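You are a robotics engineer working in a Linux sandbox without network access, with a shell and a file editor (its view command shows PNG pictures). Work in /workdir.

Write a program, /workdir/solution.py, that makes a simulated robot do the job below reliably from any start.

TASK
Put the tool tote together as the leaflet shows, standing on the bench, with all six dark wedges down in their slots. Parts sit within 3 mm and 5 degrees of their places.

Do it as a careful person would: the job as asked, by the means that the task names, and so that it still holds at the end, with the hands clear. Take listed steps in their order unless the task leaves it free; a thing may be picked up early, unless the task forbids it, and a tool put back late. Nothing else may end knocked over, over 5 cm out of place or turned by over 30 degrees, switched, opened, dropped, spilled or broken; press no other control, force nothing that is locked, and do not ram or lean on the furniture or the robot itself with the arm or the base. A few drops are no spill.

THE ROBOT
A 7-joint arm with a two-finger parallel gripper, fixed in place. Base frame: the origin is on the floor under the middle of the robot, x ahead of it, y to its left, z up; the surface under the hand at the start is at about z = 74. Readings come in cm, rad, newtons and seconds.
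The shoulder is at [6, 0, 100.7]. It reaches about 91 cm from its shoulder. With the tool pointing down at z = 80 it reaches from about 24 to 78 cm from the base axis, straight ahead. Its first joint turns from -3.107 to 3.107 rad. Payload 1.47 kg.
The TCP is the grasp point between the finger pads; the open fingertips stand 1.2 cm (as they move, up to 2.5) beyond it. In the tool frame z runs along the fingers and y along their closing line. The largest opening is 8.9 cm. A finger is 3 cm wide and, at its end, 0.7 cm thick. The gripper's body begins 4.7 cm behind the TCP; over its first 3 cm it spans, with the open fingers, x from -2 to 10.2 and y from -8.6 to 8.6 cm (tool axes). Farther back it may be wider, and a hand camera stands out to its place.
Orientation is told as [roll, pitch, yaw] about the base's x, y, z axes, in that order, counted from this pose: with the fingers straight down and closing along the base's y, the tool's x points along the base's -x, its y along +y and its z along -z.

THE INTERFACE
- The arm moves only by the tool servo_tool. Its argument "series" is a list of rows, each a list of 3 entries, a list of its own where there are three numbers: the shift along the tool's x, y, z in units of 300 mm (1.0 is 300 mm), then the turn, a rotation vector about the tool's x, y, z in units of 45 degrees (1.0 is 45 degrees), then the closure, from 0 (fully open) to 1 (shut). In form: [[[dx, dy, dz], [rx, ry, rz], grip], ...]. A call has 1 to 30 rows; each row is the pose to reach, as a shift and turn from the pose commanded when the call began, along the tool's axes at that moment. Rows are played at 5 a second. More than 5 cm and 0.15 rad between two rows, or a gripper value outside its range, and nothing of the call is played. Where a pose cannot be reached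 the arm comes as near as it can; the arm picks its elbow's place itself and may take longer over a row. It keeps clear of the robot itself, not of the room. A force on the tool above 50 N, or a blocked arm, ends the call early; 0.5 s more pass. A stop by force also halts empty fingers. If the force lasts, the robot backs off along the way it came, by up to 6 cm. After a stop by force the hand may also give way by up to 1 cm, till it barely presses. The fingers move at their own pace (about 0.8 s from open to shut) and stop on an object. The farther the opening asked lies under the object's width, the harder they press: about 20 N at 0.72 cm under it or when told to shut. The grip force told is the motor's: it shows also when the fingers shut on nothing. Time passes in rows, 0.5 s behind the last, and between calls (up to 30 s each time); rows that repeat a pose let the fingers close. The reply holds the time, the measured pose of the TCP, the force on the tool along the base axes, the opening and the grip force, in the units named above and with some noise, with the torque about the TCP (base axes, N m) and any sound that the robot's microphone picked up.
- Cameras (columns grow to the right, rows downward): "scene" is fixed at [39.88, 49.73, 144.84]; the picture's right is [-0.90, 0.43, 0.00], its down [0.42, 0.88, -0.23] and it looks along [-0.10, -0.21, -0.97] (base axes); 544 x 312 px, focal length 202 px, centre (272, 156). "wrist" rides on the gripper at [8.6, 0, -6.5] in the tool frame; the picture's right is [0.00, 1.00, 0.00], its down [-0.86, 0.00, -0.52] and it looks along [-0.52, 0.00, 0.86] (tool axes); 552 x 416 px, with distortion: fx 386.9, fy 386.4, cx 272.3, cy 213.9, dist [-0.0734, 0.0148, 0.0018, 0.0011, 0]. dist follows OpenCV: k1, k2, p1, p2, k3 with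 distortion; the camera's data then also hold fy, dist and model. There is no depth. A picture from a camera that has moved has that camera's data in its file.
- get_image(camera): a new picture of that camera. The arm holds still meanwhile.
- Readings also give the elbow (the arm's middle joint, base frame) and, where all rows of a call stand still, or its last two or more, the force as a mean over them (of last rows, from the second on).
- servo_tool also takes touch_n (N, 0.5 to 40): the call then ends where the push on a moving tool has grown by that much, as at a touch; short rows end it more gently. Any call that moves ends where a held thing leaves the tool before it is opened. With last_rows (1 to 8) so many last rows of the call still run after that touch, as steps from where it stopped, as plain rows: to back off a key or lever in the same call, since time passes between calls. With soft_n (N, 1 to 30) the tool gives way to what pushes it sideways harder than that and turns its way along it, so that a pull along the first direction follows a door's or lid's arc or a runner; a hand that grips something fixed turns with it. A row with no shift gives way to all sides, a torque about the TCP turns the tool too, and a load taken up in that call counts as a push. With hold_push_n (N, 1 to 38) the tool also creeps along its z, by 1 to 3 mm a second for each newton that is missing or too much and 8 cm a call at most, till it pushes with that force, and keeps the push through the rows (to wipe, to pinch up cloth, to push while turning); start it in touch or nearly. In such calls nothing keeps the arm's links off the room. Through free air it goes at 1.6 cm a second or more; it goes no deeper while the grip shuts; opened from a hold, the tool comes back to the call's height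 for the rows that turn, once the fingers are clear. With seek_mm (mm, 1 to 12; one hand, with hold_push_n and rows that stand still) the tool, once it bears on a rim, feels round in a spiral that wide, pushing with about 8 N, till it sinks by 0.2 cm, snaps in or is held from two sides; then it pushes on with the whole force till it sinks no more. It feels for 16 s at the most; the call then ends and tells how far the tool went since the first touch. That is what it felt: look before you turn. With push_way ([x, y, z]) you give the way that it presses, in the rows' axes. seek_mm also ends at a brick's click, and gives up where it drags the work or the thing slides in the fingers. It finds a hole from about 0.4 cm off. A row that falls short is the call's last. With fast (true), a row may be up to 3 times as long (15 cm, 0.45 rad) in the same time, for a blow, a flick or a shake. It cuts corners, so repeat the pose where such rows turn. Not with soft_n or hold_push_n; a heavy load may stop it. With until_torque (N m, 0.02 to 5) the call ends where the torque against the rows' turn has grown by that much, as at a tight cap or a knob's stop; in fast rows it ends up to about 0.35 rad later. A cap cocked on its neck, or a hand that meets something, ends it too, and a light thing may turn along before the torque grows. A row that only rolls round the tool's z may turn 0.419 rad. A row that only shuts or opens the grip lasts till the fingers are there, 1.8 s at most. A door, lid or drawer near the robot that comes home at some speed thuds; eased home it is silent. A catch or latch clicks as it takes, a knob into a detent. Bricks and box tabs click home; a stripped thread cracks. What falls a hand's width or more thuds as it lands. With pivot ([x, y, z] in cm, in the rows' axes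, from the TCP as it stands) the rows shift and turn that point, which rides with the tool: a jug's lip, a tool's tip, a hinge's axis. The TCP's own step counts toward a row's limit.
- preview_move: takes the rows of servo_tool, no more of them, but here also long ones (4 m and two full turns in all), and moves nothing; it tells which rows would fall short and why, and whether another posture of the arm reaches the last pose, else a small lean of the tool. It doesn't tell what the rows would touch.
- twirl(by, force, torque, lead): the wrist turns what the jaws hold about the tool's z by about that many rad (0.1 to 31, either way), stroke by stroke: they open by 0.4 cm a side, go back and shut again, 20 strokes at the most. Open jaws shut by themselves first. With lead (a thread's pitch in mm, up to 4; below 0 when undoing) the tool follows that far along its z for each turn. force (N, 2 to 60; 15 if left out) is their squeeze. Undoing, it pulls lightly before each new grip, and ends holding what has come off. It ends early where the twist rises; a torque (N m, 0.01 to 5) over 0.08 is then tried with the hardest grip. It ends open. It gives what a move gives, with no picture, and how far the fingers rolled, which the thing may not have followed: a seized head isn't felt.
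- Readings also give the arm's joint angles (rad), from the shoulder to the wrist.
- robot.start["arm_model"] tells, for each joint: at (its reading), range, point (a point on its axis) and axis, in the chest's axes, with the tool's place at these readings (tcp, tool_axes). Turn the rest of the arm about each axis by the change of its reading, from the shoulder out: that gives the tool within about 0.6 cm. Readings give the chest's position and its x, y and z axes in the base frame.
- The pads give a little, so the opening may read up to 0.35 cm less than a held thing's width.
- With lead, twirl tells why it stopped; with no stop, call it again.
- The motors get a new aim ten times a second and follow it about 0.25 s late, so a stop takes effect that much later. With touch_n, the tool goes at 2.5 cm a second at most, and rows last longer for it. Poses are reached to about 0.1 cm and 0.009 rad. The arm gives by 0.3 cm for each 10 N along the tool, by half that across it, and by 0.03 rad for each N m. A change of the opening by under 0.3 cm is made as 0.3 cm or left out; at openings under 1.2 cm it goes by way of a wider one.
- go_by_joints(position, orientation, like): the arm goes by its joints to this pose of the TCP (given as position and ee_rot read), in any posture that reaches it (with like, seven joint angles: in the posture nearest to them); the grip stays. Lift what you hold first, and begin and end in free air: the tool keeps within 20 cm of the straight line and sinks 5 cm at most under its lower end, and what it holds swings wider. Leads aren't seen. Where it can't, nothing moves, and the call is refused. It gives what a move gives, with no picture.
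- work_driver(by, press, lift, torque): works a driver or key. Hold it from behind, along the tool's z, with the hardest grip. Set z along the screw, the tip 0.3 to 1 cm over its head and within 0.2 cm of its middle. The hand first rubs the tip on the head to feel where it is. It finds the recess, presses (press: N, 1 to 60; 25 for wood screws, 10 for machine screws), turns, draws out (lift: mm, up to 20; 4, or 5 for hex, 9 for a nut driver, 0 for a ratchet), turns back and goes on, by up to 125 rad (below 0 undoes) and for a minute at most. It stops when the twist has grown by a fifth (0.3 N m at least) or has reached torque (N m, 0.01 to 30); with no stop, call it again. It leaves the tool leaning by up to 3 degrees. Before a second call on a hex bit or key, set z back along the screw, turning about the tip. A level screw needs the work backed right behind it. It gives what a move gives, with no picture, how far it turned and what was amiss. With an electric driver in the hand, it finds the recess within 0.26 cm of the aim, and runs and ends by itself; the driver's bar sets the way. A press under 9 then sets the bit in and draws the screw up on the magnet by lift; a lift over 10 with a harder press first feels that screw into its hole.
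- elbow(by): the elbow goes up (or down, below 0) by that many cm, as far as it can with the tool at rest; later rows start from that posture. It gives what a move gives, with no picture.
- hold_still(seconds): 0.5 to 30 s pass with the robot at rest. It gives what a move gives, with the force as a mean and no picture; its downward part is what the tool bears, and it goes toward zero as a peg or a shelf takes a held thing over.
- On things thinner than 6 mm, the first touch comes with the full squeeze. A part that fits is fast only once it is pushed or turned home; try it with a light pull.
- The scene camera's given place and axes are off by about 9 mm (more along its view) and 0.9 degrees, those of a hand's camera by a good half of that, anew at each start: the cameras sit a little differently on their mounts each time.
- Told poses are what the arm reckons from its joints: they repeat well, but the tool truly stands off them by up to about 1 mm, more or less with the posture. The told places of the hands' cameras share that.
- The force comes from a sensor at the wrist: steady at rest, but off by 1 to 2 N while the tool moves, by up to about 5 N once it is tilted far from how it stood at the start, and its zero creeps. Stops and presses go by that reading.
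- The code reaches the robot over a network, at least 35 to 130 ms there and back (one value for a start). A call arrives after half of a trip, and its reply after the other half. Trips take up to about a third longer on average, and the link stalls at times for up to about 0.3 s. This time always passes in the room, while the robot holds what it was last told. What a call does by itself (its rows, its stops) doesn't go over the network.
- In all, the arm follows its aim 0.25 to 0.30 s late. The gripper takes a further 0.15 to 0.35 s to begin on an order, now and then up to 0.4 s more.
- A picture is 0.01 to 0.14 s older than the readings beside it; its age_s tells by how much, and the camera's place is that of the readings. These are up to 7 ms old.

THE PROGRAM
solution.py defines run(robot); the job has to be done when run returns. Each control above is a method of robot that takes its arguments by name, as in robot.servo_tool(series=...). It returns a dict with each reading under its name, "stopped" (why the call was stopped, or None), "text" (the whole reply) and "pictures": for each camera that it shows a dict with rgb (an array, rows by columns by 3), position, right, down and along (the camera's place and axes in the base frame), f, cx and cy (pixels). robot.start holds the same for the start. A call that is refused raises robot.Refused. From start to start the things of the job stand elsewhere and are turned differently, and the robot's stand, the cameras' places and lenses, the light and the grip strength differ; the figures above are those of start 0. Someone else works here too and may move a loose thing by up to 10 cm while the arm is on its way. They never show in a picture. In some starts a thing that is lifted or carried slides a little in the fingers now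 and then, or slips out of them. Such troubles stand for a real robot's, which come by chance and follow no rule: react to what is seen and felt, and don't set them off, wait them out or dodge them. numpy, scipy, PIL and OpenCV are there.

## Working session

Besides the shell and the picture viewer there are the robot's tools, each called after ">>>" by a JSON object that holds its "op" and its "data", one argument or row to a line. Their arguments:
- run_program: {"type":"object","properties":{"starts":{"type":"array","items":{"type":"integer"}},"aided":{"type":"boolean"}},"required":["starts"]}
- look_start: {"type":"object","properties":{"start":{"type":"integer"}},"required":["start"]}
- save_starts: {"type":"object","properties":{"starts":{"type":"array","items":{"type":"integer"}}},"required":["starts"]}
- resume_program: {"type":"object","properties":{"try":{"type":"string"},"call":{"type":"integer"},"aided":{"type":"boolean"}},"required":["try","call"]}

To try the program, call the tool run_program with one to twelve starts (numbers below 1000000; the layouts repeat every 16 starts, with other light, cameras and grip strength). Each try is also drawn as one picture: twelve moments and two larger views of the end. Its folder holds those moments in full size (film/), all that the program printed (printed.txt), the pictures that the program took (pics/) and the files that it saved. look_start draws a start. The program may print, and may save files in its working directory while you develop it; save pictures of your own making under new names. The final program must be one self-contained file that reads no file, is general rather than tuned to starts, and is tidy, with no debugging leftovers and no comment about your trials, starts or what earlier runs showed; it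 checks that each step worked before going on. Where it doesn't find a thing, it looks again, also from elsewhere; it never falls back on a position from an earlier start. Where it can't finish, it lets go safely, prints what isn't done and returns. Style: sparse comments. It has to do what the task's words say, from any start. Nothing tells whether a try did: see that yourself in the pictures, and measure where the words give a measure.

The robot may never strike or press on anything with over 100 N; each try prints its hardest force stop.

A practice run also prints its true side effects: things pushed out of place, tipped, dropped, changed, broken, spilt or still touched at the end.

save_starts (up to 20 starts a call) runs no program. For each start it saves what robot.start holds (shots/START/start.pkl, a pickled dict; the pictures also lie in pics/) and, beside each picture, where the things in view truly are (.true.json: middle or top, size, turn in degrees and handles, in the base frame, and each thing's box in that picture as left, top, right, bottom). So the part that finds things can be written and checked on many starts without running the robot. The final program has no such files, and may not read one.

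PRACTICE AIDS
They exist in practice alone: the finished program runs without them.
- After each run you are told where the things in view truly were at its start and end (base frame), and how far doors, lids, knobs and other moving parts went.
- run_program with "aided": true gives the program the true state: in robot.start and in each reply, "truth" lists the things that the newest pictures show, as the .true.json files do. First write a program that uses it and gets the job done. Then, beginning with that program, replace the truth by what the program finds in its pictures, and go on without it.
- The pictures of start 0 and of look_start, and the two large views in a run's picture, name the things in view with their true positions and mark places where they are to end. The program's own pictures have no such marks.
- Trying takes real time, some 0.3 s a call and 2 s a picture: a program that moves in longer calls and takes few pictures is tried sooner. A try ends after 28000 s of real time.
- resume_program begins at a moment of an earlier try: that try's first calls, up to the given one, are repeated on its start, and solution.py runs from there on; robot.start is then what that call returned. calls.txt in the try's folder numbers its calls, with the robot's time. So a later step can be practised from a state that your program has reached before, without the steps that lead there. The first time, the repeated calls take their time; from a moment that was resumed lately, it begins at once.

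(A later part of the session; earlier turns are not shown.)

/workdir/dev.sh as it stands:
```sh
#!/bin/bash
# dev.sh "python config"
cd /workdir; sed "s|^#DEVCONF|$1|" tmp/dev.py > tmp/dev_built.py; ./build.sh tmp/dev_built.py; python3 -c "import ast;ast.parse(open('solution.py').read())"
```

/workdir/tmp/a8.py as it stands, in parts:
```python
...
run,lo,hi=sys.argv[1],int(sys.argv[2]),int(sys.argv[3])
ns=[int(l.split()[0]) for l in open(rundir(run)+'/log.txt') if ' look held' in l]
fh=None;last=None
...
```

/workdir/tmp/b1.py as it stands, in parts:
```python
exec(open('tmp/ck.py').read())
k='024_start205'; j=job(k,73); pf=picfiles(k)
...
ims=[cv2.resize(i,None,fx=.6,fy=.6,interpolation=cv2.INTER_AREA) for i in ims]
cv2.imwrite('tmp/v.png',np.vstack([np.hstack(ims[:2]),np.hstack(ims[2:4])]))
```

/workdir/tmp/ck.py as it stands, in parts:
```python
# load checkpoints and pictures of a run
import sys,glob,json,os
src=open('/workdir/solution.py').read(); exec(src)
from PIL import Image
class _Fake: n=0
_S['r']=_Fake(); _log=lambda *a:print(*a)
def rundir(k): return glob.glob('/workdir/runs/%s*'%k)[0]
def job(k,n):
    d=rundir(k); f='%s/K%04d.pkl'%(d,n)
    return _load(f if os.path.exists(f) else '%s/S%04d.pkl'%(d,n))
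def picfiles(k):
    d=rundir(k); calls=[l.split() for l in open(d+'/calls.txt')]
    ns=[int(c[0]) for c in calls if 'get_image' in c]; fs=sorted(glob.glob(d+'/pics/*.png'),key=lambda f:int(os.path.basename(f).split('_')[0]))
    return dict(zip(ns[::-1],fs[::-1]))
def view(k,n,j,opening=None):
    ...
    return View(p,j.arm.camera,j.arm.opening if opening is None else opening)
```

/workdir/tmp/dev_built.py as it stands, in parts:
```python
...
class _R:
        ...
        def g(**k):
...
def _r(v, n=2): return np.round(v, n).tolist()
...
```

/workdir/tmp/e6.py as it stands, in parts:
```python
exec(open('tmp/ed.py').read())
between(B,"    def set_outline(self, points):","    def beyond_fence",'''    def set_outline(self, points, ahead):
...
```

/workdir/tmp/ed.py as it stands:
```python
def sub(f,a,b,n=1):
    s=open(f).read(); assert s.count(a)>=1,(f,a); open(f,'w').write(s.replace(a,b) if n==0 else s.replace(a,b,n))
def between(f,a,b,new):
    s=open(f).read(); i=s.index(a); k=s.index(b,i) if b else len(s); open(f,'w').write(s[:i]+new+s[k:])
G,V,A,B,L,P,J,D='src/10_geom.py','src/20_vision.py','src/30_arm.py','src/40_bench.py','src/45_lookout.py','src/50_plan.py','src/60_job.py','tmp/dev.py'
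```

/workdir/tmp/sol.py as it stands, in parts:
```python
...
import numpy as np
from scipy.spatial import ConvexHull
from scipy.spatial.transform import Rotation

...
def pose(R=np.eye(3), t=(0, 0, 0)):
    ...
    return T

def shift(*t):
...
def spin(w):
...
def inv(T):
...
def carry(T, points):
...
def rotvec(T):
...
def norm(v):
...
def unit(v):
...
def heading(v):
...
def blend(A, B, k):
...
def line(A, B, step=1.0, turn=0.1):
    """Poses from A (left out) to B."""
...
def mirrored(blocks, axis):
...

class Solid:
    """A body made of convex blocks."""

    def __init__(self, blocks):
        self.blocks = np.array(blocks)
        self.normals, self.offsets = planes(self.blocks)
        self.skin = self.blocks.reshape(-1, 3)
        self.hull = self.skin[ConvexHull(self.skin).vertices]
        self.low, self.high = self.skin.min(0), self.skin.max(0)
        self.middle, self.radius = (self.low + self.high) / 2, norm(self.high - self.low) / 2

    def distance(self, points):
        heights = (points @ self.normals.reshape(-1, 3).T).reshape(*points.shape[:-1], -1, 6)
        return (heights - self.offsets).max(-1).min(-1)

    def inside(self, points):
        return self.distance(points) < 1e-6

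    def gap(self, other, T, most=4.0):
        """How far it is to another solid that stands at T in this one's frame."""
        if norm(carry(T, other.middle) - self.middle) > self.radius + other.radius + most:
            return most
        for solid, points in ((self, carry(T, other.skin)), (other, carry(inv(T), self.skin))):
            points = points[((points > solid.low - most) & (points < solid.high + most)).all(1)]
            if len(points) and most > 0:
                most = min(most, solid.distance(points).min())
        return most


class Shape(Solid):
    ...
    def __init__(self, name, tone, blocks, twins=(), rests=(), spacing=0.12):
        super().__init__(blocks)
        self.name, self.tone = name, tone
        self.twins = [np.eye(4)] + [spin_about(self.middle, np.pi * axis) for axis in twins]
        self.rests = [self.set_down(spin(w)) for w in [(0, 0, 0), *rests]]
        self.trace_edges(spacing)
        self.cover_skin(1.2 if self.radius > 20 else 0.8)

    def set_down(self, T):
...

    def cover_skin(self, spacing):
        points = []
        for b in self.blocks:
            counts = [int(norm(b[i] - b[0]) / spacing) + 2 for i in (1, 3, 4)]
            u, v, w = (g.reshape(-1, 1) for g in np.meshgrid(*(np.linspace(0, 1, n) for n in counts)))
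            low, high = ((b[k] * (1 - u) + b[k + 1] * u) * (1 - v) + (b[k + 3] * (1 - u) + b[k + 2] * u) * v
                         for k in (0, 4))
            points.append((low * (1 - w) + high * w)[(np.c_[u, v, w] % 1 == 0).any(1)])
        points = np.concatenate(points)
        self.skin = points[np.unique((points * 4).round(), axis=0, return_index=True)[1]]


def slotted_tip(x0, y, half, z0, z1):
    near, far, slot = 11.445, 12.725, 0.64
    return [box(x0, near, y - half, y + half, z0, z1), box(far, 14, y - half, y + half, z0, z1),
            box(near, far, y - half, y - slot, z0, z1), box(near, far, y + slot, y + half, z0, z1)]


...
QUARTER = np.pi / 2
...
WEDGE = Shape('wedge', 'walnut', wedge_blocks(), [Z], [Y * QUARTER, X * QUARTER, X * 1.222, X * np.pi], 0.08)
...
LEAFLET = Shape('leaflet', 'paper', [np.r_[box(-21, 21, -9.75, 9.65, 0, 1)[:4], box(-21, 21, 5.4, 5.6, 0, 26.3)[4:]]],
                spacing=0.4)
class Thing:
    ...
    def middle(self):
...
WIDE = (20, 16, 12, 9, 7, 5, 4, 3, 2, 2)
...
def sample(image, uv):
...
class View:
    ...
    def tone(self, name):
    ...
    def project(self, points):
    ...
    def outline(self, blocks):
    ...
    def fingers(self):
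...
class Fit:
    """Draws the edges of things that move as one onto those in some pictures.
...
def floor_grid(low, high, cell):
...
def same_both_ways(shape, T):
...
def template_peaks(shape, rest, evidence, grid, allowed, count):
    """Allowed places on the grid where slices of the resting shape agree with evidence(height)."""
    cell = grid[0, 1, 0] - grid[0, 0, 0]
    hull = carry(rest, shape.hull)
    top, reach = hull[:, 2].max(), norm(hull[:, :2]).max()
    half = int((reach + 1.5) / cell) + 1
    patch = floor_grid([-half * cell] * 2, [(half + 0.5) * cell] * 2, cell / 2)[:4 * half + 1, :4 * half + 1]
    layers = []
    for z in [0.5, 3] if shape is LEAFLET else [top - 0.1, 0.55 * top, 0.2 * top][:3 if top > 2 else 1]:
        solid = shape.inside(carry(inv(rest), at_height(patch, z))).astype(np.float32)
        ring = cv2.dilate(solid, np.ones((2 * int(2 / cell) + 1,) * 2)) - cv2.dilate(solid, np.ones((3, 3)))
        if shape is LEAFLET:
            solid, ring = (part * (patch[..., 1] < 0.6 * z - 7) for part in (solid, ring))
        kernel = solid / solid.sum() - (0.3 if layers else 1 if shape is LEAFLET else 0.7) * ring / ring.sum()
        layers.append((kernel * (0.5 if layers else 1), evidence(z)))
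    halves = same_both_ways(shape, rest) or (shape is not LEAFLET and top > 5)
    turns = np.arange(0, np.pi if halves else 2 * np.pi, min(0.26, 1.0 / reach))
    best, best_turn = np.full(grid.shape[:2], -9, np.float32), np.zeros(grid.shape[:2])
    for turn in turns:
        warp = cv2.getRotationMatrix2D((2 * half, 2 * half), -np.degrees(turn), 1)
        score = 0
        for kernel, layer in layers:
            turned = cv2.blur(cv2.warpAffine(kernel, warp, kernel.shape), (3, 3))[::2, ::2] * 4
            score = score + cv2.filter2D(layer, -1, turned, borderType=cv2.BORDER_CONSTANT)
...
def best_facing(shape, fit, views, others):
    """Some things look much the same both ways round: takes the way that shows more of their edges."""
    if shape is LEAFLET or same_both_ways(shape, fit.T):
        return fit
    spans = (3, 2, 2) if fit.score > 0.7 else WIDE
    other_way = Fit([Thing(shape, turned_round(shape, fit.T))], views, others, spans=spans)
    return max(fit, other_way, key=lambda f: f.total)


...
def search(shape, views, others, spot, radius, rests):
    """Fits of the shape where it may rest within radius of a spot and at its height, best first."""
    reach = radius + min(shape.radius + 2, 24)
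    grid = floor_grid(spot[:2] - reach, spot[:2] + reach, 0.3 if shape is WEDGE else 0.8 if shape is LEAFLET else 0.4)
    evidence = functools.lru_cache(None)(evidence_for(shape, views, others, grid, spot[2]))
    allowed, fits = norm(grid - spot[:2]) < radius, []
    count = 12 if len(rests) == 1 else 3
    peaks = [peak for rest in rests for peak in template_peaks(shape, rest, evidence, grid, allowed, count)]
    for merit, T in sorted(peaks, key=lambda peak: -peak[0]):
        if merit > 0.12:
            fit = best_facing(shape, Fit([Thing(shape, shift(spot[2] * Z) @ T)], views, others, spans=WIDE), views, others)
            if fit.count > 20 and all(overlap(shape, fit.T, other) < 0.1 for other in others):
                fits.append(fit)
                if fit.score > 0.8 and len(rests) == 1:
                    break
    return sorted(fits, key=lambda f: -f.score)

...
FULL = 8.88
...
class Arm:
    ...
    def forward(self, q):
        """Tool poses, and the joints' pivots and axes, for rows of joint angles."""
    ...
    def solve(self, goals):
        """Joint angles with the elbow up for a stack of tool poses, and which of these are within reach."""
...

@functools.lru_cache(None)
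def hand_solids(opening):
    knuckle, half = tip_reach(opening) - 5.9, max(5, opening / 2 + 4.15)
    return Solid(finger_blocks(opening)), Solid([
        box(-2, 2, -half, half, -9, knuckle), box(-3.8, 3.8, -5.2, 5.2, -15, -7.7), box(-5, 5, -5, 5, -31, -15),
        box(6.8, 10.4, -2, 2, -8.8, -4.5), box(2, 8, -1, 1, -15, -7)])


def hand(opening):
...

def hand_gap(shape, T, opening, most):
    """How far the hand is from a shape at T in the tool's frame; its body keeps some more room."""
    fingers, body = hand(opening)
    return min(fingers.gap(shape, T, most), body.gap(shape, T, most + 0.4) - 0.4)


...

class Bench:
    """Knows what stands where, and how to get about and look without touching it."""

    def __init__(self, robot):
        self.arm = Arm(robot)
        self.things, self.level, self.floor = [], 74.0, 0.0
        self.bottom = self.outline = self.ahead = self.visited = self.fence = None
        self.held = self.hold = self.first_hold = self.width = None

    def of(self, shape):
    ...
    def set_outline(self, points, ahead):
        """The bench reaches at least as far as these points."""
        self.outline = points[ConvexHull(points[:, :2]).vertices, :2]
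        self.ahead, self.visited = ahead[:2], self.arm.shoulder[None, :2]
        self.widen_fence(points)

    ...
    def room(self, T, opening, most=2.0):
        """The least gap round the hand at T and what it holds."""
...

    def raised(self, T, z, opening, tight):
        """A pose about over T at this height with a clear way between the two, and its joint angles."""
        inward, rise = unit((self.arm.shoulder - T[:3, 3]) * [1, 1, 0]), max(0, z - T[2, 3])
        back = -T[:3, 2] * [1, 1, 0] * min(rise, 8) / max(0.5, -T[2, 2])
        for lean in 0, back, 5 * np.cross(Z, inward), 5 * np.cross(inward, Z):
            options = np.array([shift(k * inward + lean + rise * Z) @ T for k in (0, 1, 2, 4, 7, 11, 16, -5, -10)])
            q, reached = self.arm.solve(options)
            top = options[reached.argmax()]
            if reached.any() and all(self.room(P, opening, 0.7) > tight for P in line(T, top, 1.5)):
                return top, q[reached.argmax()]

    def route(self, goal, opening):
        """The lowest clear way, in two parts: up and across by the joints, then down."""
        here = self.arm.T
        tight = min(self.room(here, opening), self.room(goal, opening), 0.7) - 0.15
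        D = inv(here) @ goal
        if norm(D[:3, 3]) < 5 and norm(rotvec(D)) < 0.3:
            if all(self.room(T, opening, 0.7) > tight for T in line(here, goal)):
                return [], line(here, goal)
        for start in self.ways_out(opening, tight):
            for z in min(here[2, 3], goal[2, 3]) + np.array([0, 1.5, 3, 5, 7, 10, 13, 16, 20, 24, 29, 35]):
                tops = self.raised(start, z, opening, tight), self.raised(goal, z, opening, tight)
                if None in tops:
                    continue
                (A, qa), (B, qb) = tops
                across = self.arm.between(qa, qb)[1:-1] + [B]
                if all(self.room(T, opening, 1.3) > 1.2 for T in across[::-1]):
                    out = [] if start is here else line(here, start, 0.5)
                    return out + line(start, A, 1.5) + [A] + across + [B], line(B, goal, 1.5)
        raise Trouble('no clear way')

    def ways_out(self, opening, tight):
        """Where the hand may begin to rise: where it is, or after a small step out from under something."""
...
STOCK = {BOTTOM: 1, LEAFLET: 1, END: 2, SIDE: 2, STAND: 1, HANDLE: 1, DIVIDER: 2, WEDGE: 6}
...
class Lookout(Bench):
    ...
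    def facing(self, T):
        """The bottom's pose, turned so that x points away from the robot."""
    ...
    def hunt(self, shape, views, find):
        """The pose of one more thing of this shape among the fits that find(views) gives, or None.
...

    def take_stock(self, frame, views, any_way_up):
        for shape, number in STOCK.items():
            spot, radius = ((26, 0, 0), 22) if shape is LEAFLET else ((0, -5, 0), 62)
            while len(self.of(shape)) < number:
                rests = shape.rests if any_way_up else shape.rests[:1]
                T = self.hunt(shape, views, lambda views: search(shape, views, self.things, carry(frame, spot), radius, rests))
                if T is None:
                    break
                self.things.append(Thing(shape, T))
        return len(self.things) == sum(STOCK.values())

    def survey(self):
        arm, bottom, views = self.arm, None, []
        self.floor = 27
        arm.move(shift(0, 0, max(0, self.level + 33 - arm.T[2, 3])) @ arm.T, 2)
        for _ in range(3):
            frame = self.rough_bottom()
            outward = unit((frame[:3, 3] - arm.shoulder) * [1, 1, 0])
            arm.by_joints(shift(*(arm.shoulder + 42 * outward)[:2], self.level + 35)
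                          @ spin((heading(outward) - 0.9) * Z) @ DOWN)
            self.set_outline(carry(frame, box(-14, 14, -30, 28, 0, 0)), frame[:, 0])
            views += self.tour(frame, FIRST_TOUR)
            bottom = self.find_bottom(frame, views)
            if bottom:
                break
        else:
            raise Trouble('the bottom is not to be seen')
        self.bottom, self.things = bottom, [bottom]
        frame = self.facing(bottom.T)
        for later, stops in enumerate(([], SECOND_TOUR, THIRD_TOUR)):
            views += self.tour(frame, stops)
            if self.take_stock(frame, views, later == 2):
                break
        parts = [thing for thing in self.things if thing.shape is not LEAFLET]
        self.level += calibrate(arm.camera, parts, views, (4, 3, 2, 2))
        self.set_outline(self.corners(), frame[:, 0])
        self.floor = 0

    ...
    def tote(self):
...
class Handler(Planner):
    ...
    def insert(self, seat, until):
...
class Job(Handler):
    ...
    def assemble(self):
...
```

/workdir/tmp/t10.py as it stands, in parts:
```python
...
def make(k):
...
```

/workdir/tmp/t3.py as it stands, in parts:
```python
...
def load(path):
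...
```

```bash
cd /workdir; cat > tmp/e1.py <<'E'
exec(open('tmp/ed.py').read())
sub(G,"""        heights = (points @ self.normals.reshape(-1, 3).T).reshape(*points.shape[:-1], -1, 6)""",
"""        heights = (points @ self.normals.reshape(-1, 3).T).reshape(*points.shape[:-1], *self.offsets.shape)""")
sub(V,"""    for z in [0.5, 3] if shape is LEAFLET else [top - 0.1, 0.55 * top, 0.2 * top][:3 if top > 2 else 1]:""",
"""    for z in [top - 0.1, 0.55 * top, 0.2 * top][:3 if top > 2 else 1]:""")
sub(V,"""        if shape is LEAFLET:
            solid, ring = (part * (patch[..., 1] < 0.6 * z - 7) for part in (solid, ring))
        kernel = solid / solid.sum() - (0.3 if layers else 1 if shape is LEAFLET else 0.7) * ring / ring.sum()
""","""        kernel = solid / solid.sum() - (0.3 if layers else 0.7) * ring / ring.sum()
""")
sub(V,"same_both_ways(shape, rest) or (shape is not LEAFLET and top > 5)","same_both_ways(shape, rest) or top > 5")
sub(V,"if shape is LEAFLET or same_both_ways(shape, fit.T):","if same_both_ways(shape, fit.T):")
sub(V,"""    reach = radius + min(shape.radius + 2, 24)
    grid = floor_grid(spot[:2] - reach, spot[:2] + reach, 0.3 if shape is WEDGE else 0.8 if shape is LEAFLET else 0.4)""",
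"""    reach = radius + shape.radius + 2
    grid = floor_grid(spot[:2] - reach, spot[:2] + reach, 0.3 if shape is WEDGE else 0.4)""")
open(V,'a').write('''

def leaflet_pose(views, frame):
    """The leaflet's pose behind the frame, where its face covers the paper in the pictures best, or None."""
    x, up = np.array(list(itertools.product((0, 3, 8, 14, 18, 20.3, 21.7, 24), (-3, -0.7, 0.7, 3, 7, 12, 18)))).T
    points = np.concatenate(mirrored([np.c_[x, -9.75 + 0.5 * up, np.maximum(0, 0.866 * up)]], X))
    inside = np.tile((x < 21) & (up > 0), 2)
    T, size = frame @ shift(28, 0, 0) @ spin(-QUARTER * Z), np.array([24, 14, 0.5])
    for counts in (25, 17, 11), (7, 7, 7), (7, 7, 7):
        steps = itertools.product(*(np.linspace(-most, most, n) for most, n in zip(size, counts)))
        poses = np.array([T @ shift(u, v, 0) @ spin(turn * Z) for u, v, turn in steps])
        paper = seen = 0
        for view in views:
            uv, framed = view.project(points @ poses[:, :3, :3].transpose(0, 2, 1) + poses[:, None, :3, 3])
            framed = framed * (1 - sample(view.outline(view.fingers()), uv))
            paper, seen = paper + framed * sample(view.tone('paper'), uv), seen + framed
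        share = (paper + 0.1) / (seen + 0.3)
        scores = share[:, inside].mean(1) - share[:, ~inside].mean(1)
        T, size = poses[scores.argmax()], 3 * size / (np.array(counts) - 1)
    return T if scores.max() > 0.25 else None
''')
sub(L,"""            if shape is LEAFLET:
                ahead = unit(self.bottom.middle - self.arm.shoulder)
                return next((fit.T for fit in fits if fit.score > 0.25 and fit.T[:3, 1] @ ahead > 0.4), None)
""","")
between(L,"    def take_stock(","    def survey(",'''    def take_stock(self, frame, views, any_way_up):
        spot = carry(frame, (0, -5, 0))
        for shape, number in STOCK.items():
            rests = shape.rests if any_way_up else shape.rests[:1]
            while len(self.of(shape)) < number:
                T = leaflet_pose(views, frame) if shape is LEAFLET else self.hunt(
                    shape, views, lambda views: search(shape, views, self.things, spot, 62, rests))
                if T is None:
                    break
                self.things.append(Thing(shape, T))
        return len(self.things) == sum(STOCK.values())

''')
E
python3 tmp/e1.py; ./dev.sh ""; cat > tmp/b2.py <<'E'
exec(open('tmp/ck.py').read().replace("exec(src)","exec(src.replace('    return T if scores.max() > 0.25 else None','    print(scores.max().round(2),end=\" \"); return T'))"))
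import re,time
for d in sorted(glob.glob('runs/02[34]_start*')):
    k=os.path.basename(d)
    n=int([l for l in open(d+'/log.txt') if ' survey ' in l][0].split()[0])
    j=job(k,n); pf=picfiles(k)
    vs=[view(k,m,j,FULL) for m in sorted(pf) if m<=n and 'wrist' in pf[m]][:11]
    frame=j.facing(j.bottom.T); t0=time.time()
    T=leaflet_pose(vs,frame)
    L=j.of(LEAFLET)[0]
    f=Fit([Thing(LEAFLET,T)],vs,[],spans=WIDE)
    print(k,_r(L.middle[:2],1),_r(np.degrees(heading(L.T[:,0])),0),_r(carry(T,LEAFLET.middle)[:2],1),_r(np.degrees(heading(T[:,0])),1),_r(carry(f.T,LEAFLET.middle)[:2],1),_r(f.score),_r(carry(inv(frame),T[:3,3]),0),_r(time.time()-t0,0))
E
export OMP_NUM_THREADS=1; python3 tmp/b2.py
```

```text
0.62 023_start33 [76.6, 58.0] -48.0 [76.6, 58.0] -48.5 [76.6, 58.0] 0.5 [32.0, 9.0, 0.0] 3.0
0.66 023_start34 [70.5, 60.4] -51.0 [70.7, 60.3] -51.4 [70.5, 60.4] 0.56 [27.0, -7.0, 0.0] 3.0
0.62 023_start39 [60.4, 58.2] -44.0 [60.7, 58.3] -44.3 [60.4, 58.2] 0.61 [19.0, 4.0, -0.0] 3.0
0.65 023_start45 [57.5, 56.0] -48.0 [57.5, 56.1] -48.4 [57.5, 56.0] 0.51 [24.0, 10.0, 0.0] 2.0
0.62 024_start200 [77.6, 49.7] -40.0 [77.6, 49.8] -41.6 [77.6, 49.7] 0.62 [27.0, -1.0, 0.0] 2.0
0.66 024_start201 [78.0, -10.5] -91.0 [78.1, -10.2] -91.4 [78.0, -10.5] 0.75 [22.0, -12.0, 0.0] 3.0
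0.61 024_start202 [59.9, 62.3] -40.0 [60.0, 62.3] -39.0 [59.9, 62.3] 0.44 [30.0, -2.0, 0.0] 3.0
0.62 024_start203 [61.0, 58.4] -46.0 [60.7, 58.6] -46.4 [61.0, 58.4] 0.44 [32.0, 6.0, 0.0] 3.0
0.63 024_start204 [55.6, 58.5] -37.0 [55.9, 58.5] -36.8 [55.6, 58.5] 0.5 [21.0, 12.0, 0.0] 3.0
0.67 024_start205 [71.7, 40.6] -48.0 [57.6, 56.3] -48.4 [57.7, 56.2] 0.14 [24.0, 10.0, 0.0] 3.0
0.63 024_start206 [69.8, 40.8] -46.0 [70.3, 40.8] -45.5 [69.8, 40.8] 0.69 [27.0, -7.0, 0.0] 3.0
0.65 024_start207 [65.5, 53.3] -47.0 [65.3, 53.3] -47.5 [65.5, 53.3] 0.49 [24.0, -3.0, 0.0] 3.0
0.61 024_start208 [64.8, 62.6] -51.0 [64.9, 62.3] -51.1 [64.8, 62.6] 0.46 [27.0, 14.0, -0.0] 3.0
0.61 024_start209 [76.9, 58.0] -48.0 [76.6, 58.2] -48.5 [76.9, 58.0] 0.3 [32.0, 9.0, 0.0] 3.0
```

```bash
cd /workdir; cat tmp/t10.py; echo ------; cat tmp/t11.py; echo -----; cat tmp/a9.py
```

```text
# offline planning on the true layouts
from sol import *
from lay import layout
import pickle,sys,time
LE={2:(70.5,60.1,-51),4:(61.1,57.5,-38),8:(77.5,49.4,-40),9:(77.9,-10.4,-91),12:(55.6,58.6,-37),0:(64.6,62.8,-50),1:(76.8,57.9,-48)}
class Rb: pass
import sol
OUT=[]
def _pr(m):
    OUT[0].append('!'+m[14:])
    if sum(o[0]=='!' for o in OUT[0])>3: raise KeyError('troubles')
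sol.print=_pr
class Sim(Job):
    def inspect(s): pass
    def free_hand(s):
        if s.held: s.out.append('(held)'); s.held=None
    def look(s): pass
    def push(s,seat,t):
        T=s.pushing_pose(seat,3.8); s.out.append('push t%.1f'%tilts(T)); t.T=s.place_of(seat); seat.thing,t.seat=t,seat
    def take(s,p):
        s.p=p; p.thing.T=p.thing.T@p.twin; s.route(p.thing.T@p.grip@shift(0,0,-HOVER),p.width+SPARE); s.arm.T=p.thing.T@p.grip; s.width=p.width; s.held,s.hold,s.width=p.thing,inv(p.G),p.width
    def set_down(s,T):
        s.route(shift(1.2*Z)@T@inv(s.hold),s.width)
        s.out.append('MOVE %s t%.1f'%(s.held.shape.name,tilts(s.arm.T))); s.held.T=T; s.held=None; s.arm.T=T@inv(s.hold)@shift(0,0,-HOVER)
        if sum('MOVE' in o for o in s.out[-8:])==8: raise KeyError('loop')
    def slide(s,T): s.out.append('SLIDE %s %.2f'%((inv(s.bottom.T)@T)[:2,3].round(1),rotvec(inv(s.bottom.T)@T)[2])); s.bottom.T=T; s.held=None
    def insert(s,seat,until):
        if not s.engaged(seat,s.held.T): s.route(s.approach(seat)@inv(s.hold),s.width)
        until=0 if seat.shape is WEDGE else until; t=s.held
        t.T=s.place_of(seat,until); s.out.append('%s%s%s'%(seat.shape.name[:3],' t%.1f'%tilts(t.T@s.p.G) if tilts(t.T@s.p.G)>.01 and seat.step!=1 else '',' %.1f'%until if until else '')); s.held=None
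        s.arm.T=t.T@inv(s.hold)@shift(0,0,-HOVER)
        if until==0: seat.thing,t.seat=t,seat
def make(k):
    r=Rb(); r.start=pickle.load(open(f'shots/{k}/start.pkl','rb')); j=Sim(r); j.things=layout(k); j.bottom=j.of(BOTTOM)[0]; j.out=[]; OUT[:]=[j.out]
    if k in LE and not j.of(LEAFLET): j.things.append(Thing(LEAFLET,shift(*LE[k][:2],74)@spin(np.radians(LE[k][2])*Z)))
    j.arm.T=shift(42,10,109)@spin(-0.9*Z)@DOWN; j.set_outline(np.concatenate([carry(t.T,t.shape.hull) for t in j.things]),j.facing(j.bottom.T)[:,0]); return j
if __name__=='__main__':
  for k in map(int,sys.argv[1:]):
    j=make(k); t0=time.time()
    try: j.assemble()
    except (Trouble,KeyError) as e: j.out.append('FAIL %s'%e)
    print(k,round(time.time()-t0),'; '.join(j.out),flush=True)
------
# offline: a part lands on a random face near its way to the tote
from t10 import *
import copy
class Done(Exception): pass
def trial(k,step,seed):
    rng=np.random.default_rng(seed); j=make(k); ins=j.insert; st={}
    def insert(seat,until):
        if seat.step==step and 't' not in st:
            t=st['t']=j.held; j.held=None; j.out.clear(); sh=t.shape; a,b=t.middle,j.place_of(seat)[:3,3]
            r=rng.integers(1,len(sh.rests)-(sh in (SIDE,DIVIDER,HANDLE)))
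            for _ in range(500):
                p=a+(b-a)*rng.random()**.6+rng.normal(0,4,3); T=shift(p[0],p[1],j.level)@spin(rng.random()*6.28*Z)@sh.rests[r]
                if all(o is t or sh.gap(o.shape,inv(T)@o.T,1)>0.05 for o in j.things): break
            else: raise KeyError
            t.T=T; j.widen_fence(t.corners); j.arm.T=j.approach(seat)@inv(j.hold)@shift(0,0,-8)
            st['d']='%s r%d gap %.1f dist %.0f'%(sh.name,r,min(sh.gap(o.shape,inv(T)@o.T,9) for o in j.tote()),norm((t.middle-j.arm.shoulder)[:2])); return
        if 't' in st and j.held is st['t']: raise Done
        ins(seat,until)
    j.insert=insert; t0=time.time(); res='FAIL'
    try: j.assemble()
    except Done: res='ok'
    except (Trouble,KeyError) as e: pass
    print(k,seed,st.get('d'),res,round(time.time()-t0),'; '.join(o for o in j.out if o[0] in 'M!')[:150],flush=True)
if __name__=='__main__':
    for s in range(int(sys.argv[1]),int(sys.argv[2])): trial(s*7%16,[0,1,2,3,4,5,1][s%7],s)
-----
from sol import *
import time
for s in END,SIDE,DIVIDER,HANDLE,WEDGE:
    t=time.time(); g=grasps_of(s); print(s.name,len(g.G),'%.1fs'%(time.time()-t))
    for rest,grips in ways_up(s): print('   up',rest[2,:3].round(2),len(grips),g.area[grips].round(1)[[0,-1]],set(g.width[grips]),tilts(rest@g.G[grips]).round(1)[:6])
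```

```bash
cd /workdir; cat > tmp/e2.py <<'E'
exec(open('tmp/ed.py').read())
sub(V,"    return T if scores.max() > 0.25 else None\n","    return Fit([Thing(LEAFLET, T)], views, [], spans=WIDE).T if scores.max() > 0.35 else None\n")
sub(G,"from scipy.spatial import ConvexHull\n","from scipy.sparse import coo_matrix, csgraph\nfrom scipy.spatial import ConvexHull\n")
between(G,"\n    def cover_skin(","\n\ndef slotted_tip","")
sub(G,"        self.cover_skin(1.2 if self.radius > 20 else 0.8)\n","        self.skin = skin_of(self.blocks, 1.2 if self.radius > 20 else 0.8)\n")
sub(G,"class Solid:\n",'''def skin_of(blocks, spacing):
    points = []
    for b in blocks:
        counts = [int(norm(b[i] - b[0]) / spacing) + 2 for i in (1, 3, 4)]
        u, v, w = (g.reshape(-1, 1) for g in np.meshgrid(*(np.linspace(0, 1, n) for n in counts)))
        low, high = ((b[k] * (1 - u) + b[k + 1] * u) * (1 - v) + (b[k + 3] * (1 - u) + b[k + 2] * u) * v for k in (0, 4))
        points.append((low * (1 - w) + high * w)[(np.c_[u, v, w] % 1 == 0).any(1)])
    points = np.concatenate(points)
    return points[np.unique((points * 4).round(), axis=0, return_index=True)[1]]


def underside(points, cell=1.0):
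    """The lowest of these points over each cell of the ground."""
    points = points[np.argsort(points[:, 2])]
    return points[np.unique((points[:, :2] / cell).round(), axis=0, return_index=True)[1]]


class Solid:
''')
sub(A,"def hand_gap(",'''@functools.lru_cache(None)
def hand_skin(opening):
    fingers, body = hand(opening)
    return np.r_[skin_of(fingers.blocks, 1.3), skin_of(body.blocks, 2.4)]


def hand_gap(''')
sub(B,"class Bench:\n",'''class Chart:
    """A figure for each spot of the ground round the robot."""
    CELL, LOW = 0.5, -130
    SPOTS = floor_grid((LOW, LOW), (-LOW, -LOW), CELL)

    def __init__(self, values):
        self.values = values

    @classmethod
    def cells(cls, points):
        return np.clip(((points[..., :2] - cls.LOW) / cls.CELL + 0.5).astype(int), 0, len(cls.SPOTS) - 1)

    @classmethod
    def covered(cls, outlines):
        image = np.zeros(cls.SPOTS.shape[:2], np.uint8)
        for points in outlines:
            cv2.fillConvexPoly(image, cv2.convexHull(cls.cells(points).astype(np.int32)), 1)
        return image

    @classmethod
    def distances(cls, covered):
        return cls(cv2.distanceTransform(1 - covered, cv2.DIST_L2, 5) * cls.CELL)

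    def __call__(self, points):
        cells = self.cells(points)
        return self.values[cells[..., 1], cells[..., 0]]


def cheapest_way(rates, places, first, last):
    """The cheapest chain of neighbouring cells in a grid, given each cell's place and its cost per cm."""
    cells, edges = np.arange(rates.size).reshape(rates.shape), []
    rates, places = rates.ravel(), places.reshape(rates.size, -1)
    for step in list(itertools.product((-1, 0, 1), repeat=3))[:13]:
        a, b = (cells[tuple(slice(max(0, k), n + min(0, k)) for k, n in zip(sign * np.array(step), cells.shape))].ravel()
                for sign in (1, -1))
        off = places[a] - places[b]
        costs = (norm(off[:, :-1]) + np.abs(off[:, -1]) + 0.01) * (rates[a] + rates[b])
        edges.append(np.c_[costs, a, b][costs < np.inf])
    costs, a, b = np.concatenate(edges).T
    graph = coo_matrix((costs, (a.astype(int), b.astype(int))), (rates.size,) * 2)
    towards, chain = csgraph.dijkstra(graph, False, cells[last], True)[1], [cells[first]]
    while towards[chain[-1]] >= 0:
        chain.append(towards[chain[-1]])
    return [np.unravel_index(cell, cells.shape) for cell in chain] if chain[-1] == cells[last] else None


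class Bench:
''')
sub(B,"    def raised(self",'''    def relief(self, things, margin):
        """How high a point has to be to clear these things by a margin; beyond the fence no height will do."""
        heights = np.zeros(Chart.SPOTS.shape[:2], np.float32)
        for skin in (thing.skin for thing in things):
            np.maximum.at(heights, tuple(Chart.cells(skin).T[::-1]), skin[:, 2] + margin)
        size = 2 * round(margin / Chart.CELL) + 1
        heights = cv2.dilate(heights, cv2.getStructuringElement(cv2.MORPH_ELLIPSE, (size, size)))
        return Chart(np.where(Chart.distances(Chart.covered([self.visited])).values < 10, heights, 999))

    def low_way(self, goal, opening):
        """Poses that carry what is held low over the bare bench and round other things, or None.

        The way is sought over the tool's turn, and its distance and bearing from the robot.
        """
        arm, others = self.arm, [thing for thing in self.things if thing is not self.held]
        centre, ends = arm.shoulder * [1, 1, 0], np.array([arm.T, goal])
        stages = arm.forward(np.linspace(*arm.solve(ends)[0], 120))[0]
        stages[[0, -1]] = ends
        stages = np.array([pose((spin(-heading(T[:3, 3] - centre) * Z) @ T)[:3, :3]) for T in stages])
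        turned = np.cumsum([0] + [norm(rotvec(inv(A) @ B)) + 1e-6 for A, B in zip(stages, stages[1:])])
        picked = np.searchsorted(turned, np.linspace(0, turned[-1], int(turned[-1] / 0.17) + 2))
        end_radii, end_bearings = norm((ends[:, :3, 3] - centre)[:, :2]), heading((ends[:, :3, 3] - centre).T)
        radii, levels = np.union1d(np.arange(22, 80, 2), end_radii), self.level + np.arange(3, 46, 3.0)
        bearings = np.union1d(np.arange(end_bearings.min() - 0.4, end_bearings.max() + 0.4, 0.04), end_bearings)
        turns = np.array([spin(bearing * Z) for bearing in bearings])
        spots = centre + radii[:, None, None] * turns[:, :3, 0]
        wide, tight = self.relief(others, 2.5), self.relief(others, 1.0)
        nearness = 1 - Chart.distances(Chart.covered(thing.corners for thing in others)).values / 6
        beyond = Chart.distances(Chart.covered([self.outline])).values / 4
        harm = Chart(4 * nearness.clip(0) + 10 * beyond.clip(None, 1))
        rates, places = [], []
        for stage, angle in zip(stages[picked], turned[picked]):
            thing = underside(carry(stage @ self.hold, self.held.shape.skin), 1.5)
            points = np.r_[thing, underside(carry(stage, hand_skin(opening)), 1.5)]
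            points, sag = spots[:, :, None] + points @ turns[:, :3, :3].transpose(0, 2, 1), -thing[:, 2].min()
            at_end = np.any([(norm((spots - T[:3, 3])[..., :2]) < 5) & (abs(angle - own) < 0.1)
                             for T, own in zip(ends, turned[[0, -1]])], 0)
            z = np.where(at_end, *((relief(points) - points[..., 2]).max(2) for relief in (tight, wide)))
            z = z.clip(self.level + 2 - points[0, 0, :, 2].min())
            reached = arm.solve([shift(centre + r * X + level * Z) @ stage for r in radii for level in levels])[1]
            options = np.where(reached.reshape(len(radii), 1, -1) & (levels > z[..., None] - 1.5), levels, np.inf).min(2)
            z = np.where(options < z + 1.5, z, options)
            drop = z - sag - self.level
            rates.append(1 + 0.3 * drop + (0.01 + harm(points[:, :, :len(thing)]).max(2)) * (1 + drop / 10))
            places.append(np.dstack([np.full(z.shape, 11 * angle), spots[..., :2], z.clip(None, 999)]))
        places = np.array(places)
        chain = cheapest_way(np.array(rates), places, *(
            (s, np.searchsorted(radii, r), np.searchsorted(bearings, b)) for s, r, b in zip((0, -1), end_radii, end_bearings)))
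        if chain is None:
            return None
        stops, way = [shift(places[cell][1:]) @ turns[cell[2]] @ stages[picked[cell[0]]] for cell in chain], [arm.T]
        for A, B in zip([arm.T] + stops, stops + [goal]):
            top = max(A[2, 3], B[2, 3])
            for T in shift((top - A[2, 3]) * Z) @ A, shift((top - B[2, 3]) * Z) @ B, B:
                way += line(way[-1], T, 0.25, 0.02) if np.abs(T - way[-1]).max() > 0.01 else []
        way = way[::5] + [goal]
        way[1:-1] = [blend(B, blend(A, C, 0.5), 0.5) for A, B, C in zip(way, way[1:], way[2:])]
        return way[1:]

    def raised(self''')
sub(B,'''        for start in self.ways_out(opening, tight):
''','''        way = self.held and self.low_way(goal, opening)
        if way and self.arm.solve(way)[1].all() and all(self.room(T, opening, 0.7) > tight for T in way):
            down = 1 + sum(1 for _ in itertools.takewhile(lambda T: norm((T - goal)[:2, 3]) < 0.3, way[-2::-1]))
            return way[:-down], way[-down:]
        for start in self.ways_out(opening, tight):
''')
sub(B,"tight = min(self.room(here, opening), self.room(goal, opening), 0.7) - 0.15","tight = np.clip(min(self.room(here, opening), self.room(goal, opening)), -0.1, 0.7) - 0.15")
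sub(B,"self.arm.shoulder[None, :2]","self.arm.shoulder[None, :2]")
sub(A,"def hand_skin(opening):\n","def hand_skin(opening):\n")
sub(B,"hand_skin(opening)), 1.5)","hand_skin(round(opening, 1))), 1.5)")
E
python3 tmp/e2.py; ./dev.sh ""; cat > tmp/t17.py <<'E'
# draw low ways
from t10 import *
ims=[]
def run(k):
    j=make(k); old=j.low_way; oroute=j.route
    def lw(goal,op):
        t0=time.time(); w=old(goal,op); j._w=w; j._t=time.time()-t0; return w
    def route(goal,op):
        j._w='none'; a,d=oroute(goal,op)
        if j.held and not isinstance(j._w,str):
            used=j._w is not None and len(a)+len(d)==len(j._w) and (a+d)[0] is j._w[0]
            P=a+d; hs=[carry(T@j.hold,j.held.shape.hull)[:,2].min()-j.level for T in P]
            print('  ',j.held.shape.name,'low' if used else 'OLD' if j._w else 'NONE',len(a),len(d),'h mean %.1f max %.1f'%(np.mean(hs),max(hs)),'room %.1f'%min(j.room(T,op) for T in P[3:-3] or P),'%.1fs'%j._t)
            im=np.full((300,300,3),255,np.uint8); f=lambda p:np.int32(np.c_[(85-p[:,1])*2.1,(110-p[:,0])*2.6])
            f=lambda p:np.int32(np.c_[150-(p[:,1]-j.bottom.T[1,3])*3,150-(p[:,0]-j.bottom.T[0,3])*3])
            cv2.polylines(im,[f(j.outline)],True,(200,200,200))
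            for t in j.things:
                if t is not j.held: cv2.fillConvexPoly(im,cv2.convexHull(f(t.corners)),(60,120,180) if t in j.tote() else (150,150,150))
            for T,h in zip(P,hs): cv2.polylines(im,[cv2.convexHull(f(carry(T@j.hold,j.held.shape.hull)))],True,(0,int(max(0,200-h*14)),int(min(255,h*18))))
            cv2.putText(im,'%d %s %s'%(k,j.held.shape.name,'' if used else 'OLD'),(3,14),0,.5,0); ims.append(im)
        return a,d
    j.low_way=lw; j.route=route; j.assemble(); print(k,'; '.join(j.out))
for k in map(int,sys.argv[1:]): run(k)
ims=ims[:20]; ims+=[ims[0]*0]*(-len(ims)%5); cv2.imwrite('tmp/v.png',np.vstack([np.hstack(ims[i:i+5]) for i in range(0,len(ims),5)]))
E
export OMP_NUM_THREADS=1; python3 tmp/t17.py 0
```

```text
   divider low 40 3 h mean 5.6 max 6.9 room 1.0 0.6s
   handle bar low 34 2 h mean 4.5 max 6.5 room 1.5 0.2s
   end low 18 4 h mean 4.0 max 6.7 room 0.7 0.1s
   end low 15 5 h mean 2.5 max 4.9 room 0.8 0.1s
   wedge low 12 1 h mean 2.9 max 4.9 room 1.6 0.2s
   wedge low 15 1 h mean 3.5 max 5.0 room 1.1 0.3s
   wedge low 23 1 h mean 2.5 max 5.0 room 1.2 0.4s
   wedge low 24 2 h mean 3.0 max 5.0 room 1.2 0.4s
   side low 41 1 h mean 8.5 max 13.6 room 1.4 0.4s
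   side low 51 1 h mean 7.7 max 13.6 room 1.2 0.4s
   divider low 51 1 h mean 7.1 max 11.6 room 1.1 0.2s
   divider low 56 1 h mean 7.2 max 11.7 room 1.1 0.3s
   handle bar low 34 4 h mean 13.0 max 18.9 room 0.6 0.2s
   wedge low 56 2 h mean 5.8 max 17.0 room 1.0 0.9s
   wedge low 63 2 h mean 7.8 max 17.0 room 1.0 0.2s
0 MOVE divider t0.0; MOVE handle bar t0.0; end; end t0.3; wed; wed; wed; wed; sid; sid; div; div; han 20.8; han 4.6; han 3.0; push t0.0; wed; wed
```

View /workdir/tmp/v.png

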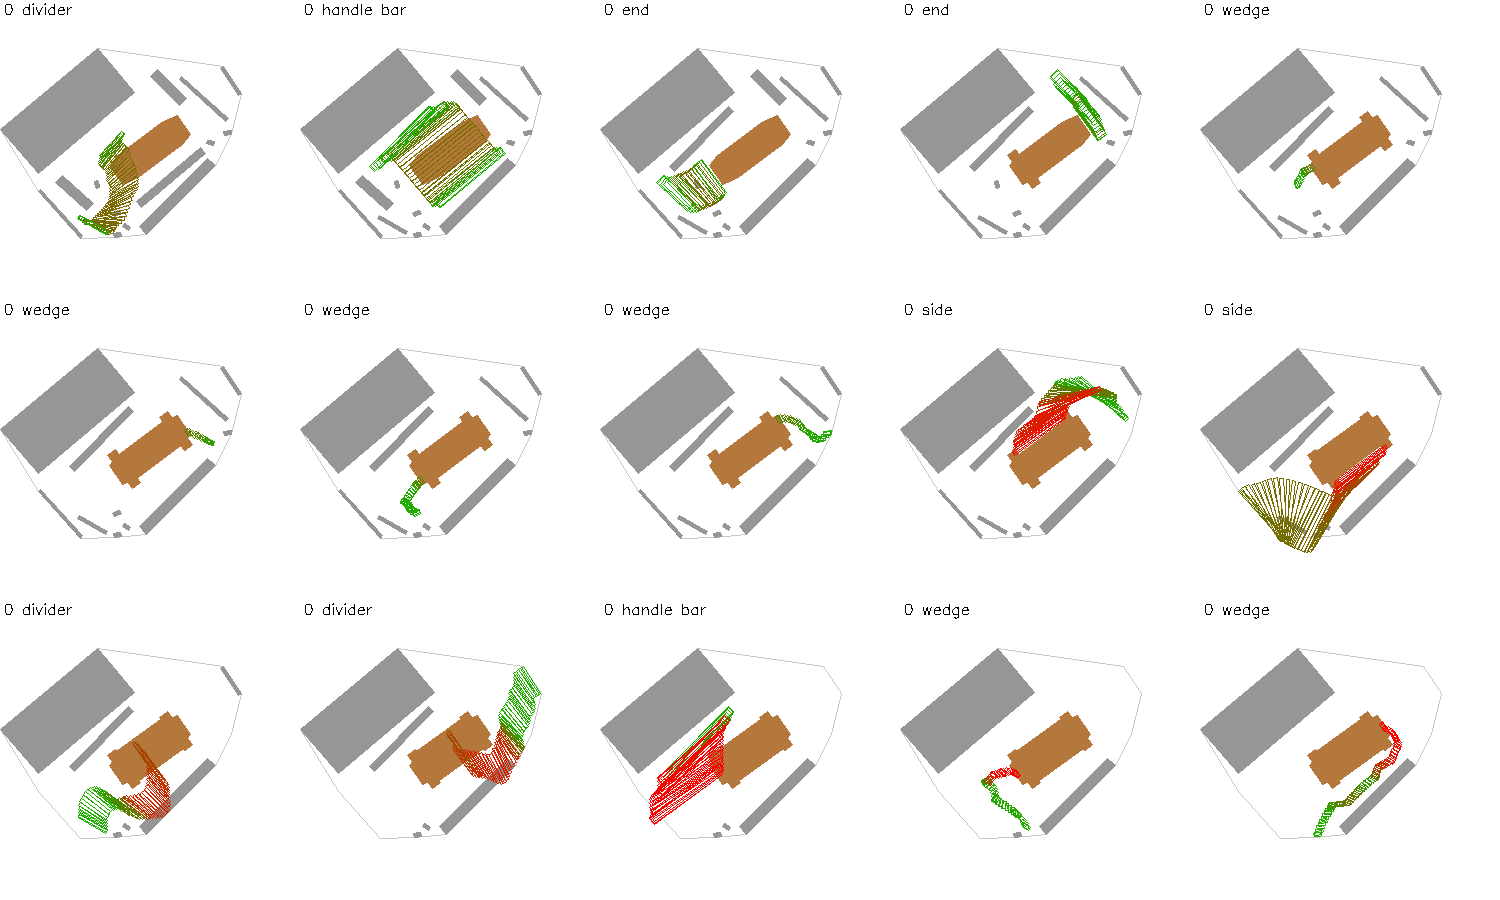

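```bash
cd /workdir; export OMP_NUM_THREADS=1; cd tmp; python3 a9.py; cd ..; python3 - <<'E'
import pickle,numpy as np,sys
sys.path.insert(0,'tmp')
s=pickle.load(open('shots/0/start.pkl','rb')); m=s['arm_model']; print(np.round(m['range'],2).tolist())
from sol import *
class R: start=s
a=Arm(R); q=np.array([[0,0.3,0,1.5,0,1.2,0]]); T,p,ax=a.forward(q); print(T[0,:3,3].round(1)); print(p[0].round(1)); print(ax[0].round(2))
E
```

```text
end 480 4.8s
   up [0. 1. 0.] 6 [6.5 5.2] {np.float64(1.4)} [0.5 0.5 0.8 0.8 1.  1. ]
   up [ 0. -1.  0.] 6 [6.5 5.2] {np.float64(1.4)} [0.5 0.5 0.8 0.8 1.  1. ]
   up [-1.    0.   -0.07] 4 [0.6 0.6] {np.float64(1.2)} [1.  1.  0.5 0.5]
   up [ 1.    0.   -0.07] 4 [0.6 0.6] {np.float64(1.2)} [1.  1.  0.5 0.5]
side 5878 4.0s
   up [-1.  0.  0.] 10 [8.5 8.1] {np.float64(1.2)} [1.  1.  1.  1.  0.8 0.8]
   up [0. 1. 0.] 8 [1.5 1.2] {np.float64(5.4)} [0.5 0.5 0.5 0.5 1.  1. ]
   up [ 0. -1.  0.] 8 [1.5 1.2] {np.float64(5.4)} [0.5 0.5 0.5 0.5 1.  1. ]
divider 6476 1.7s
   up [-1.  0.  0.] 8 [7.8 7.7] {np.float64(1.2)} [0.8 0.8 1.  1.  1.  1. ]
   up [0. 1. 0.] 8 [1.1 0.9] {np.float64(4.0)} [0.5 0.5 0.5 0.5 1.  1. ]
handle bar 3560 3.6s
   up [-1.  0.  0.] 8 [1.8 1.8] {np.float64(2.4)} [0.8 0.8 1.  1.  1.  1. ]
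   up [0. 1. 0.] 4 [3.9 3.9] {np.float64(1.6)} [0.5 0.5 0.5 0.5]
wedge 9168 2.5s
   up [-1.  0.  0.] 4 [0.8 0.7] {np.float64(2.4)} [0.9 1.  0.5 0.7]
   up [0. 1. 0.] 5 [3.4 2.1] {np.float64(1.2)} [0.9 1.  0.7 0.5 0.8]
   up [0.   0.94 0.34] 12 [3.5 3.6] {np.float64(1.2)} [0.4 0.4 0.3 0.3 0.2 1.1]
   up [ 0.  0. -1.] 2 [2.9 2.9] {np.float64(1.2)} [1. 1.]
[[-3.05, 3.05], [-2.02, 2.06], [-3.05, 3.05], [-0.05, 3.16], [-3.05, 3.05], [-1.66, 3.11], [-3.05, 3.05]]
[ 65.8   0.  103.5]
[[  6.   -0.  100.7]
 [  6.   -0.  100.7]
 [ 14.7  -0.  128.7]
 [ 19.7  -0.  127.1]
 [ 54.8   0.  126.9]
 [ 54.8   0.  126.9]
 [ 63.7   0.  118.4]]
[[ 0.    0.    1.  ]
 [-0.    1.    0.  ]
 [ 0.3   0.    0.96]
 [-0.    1.   -0.  ]
 [ 0.97  0.   -0.23]
 [-0.    1.    0.  ]
 [ 0.14  0.   -0.99]]
```

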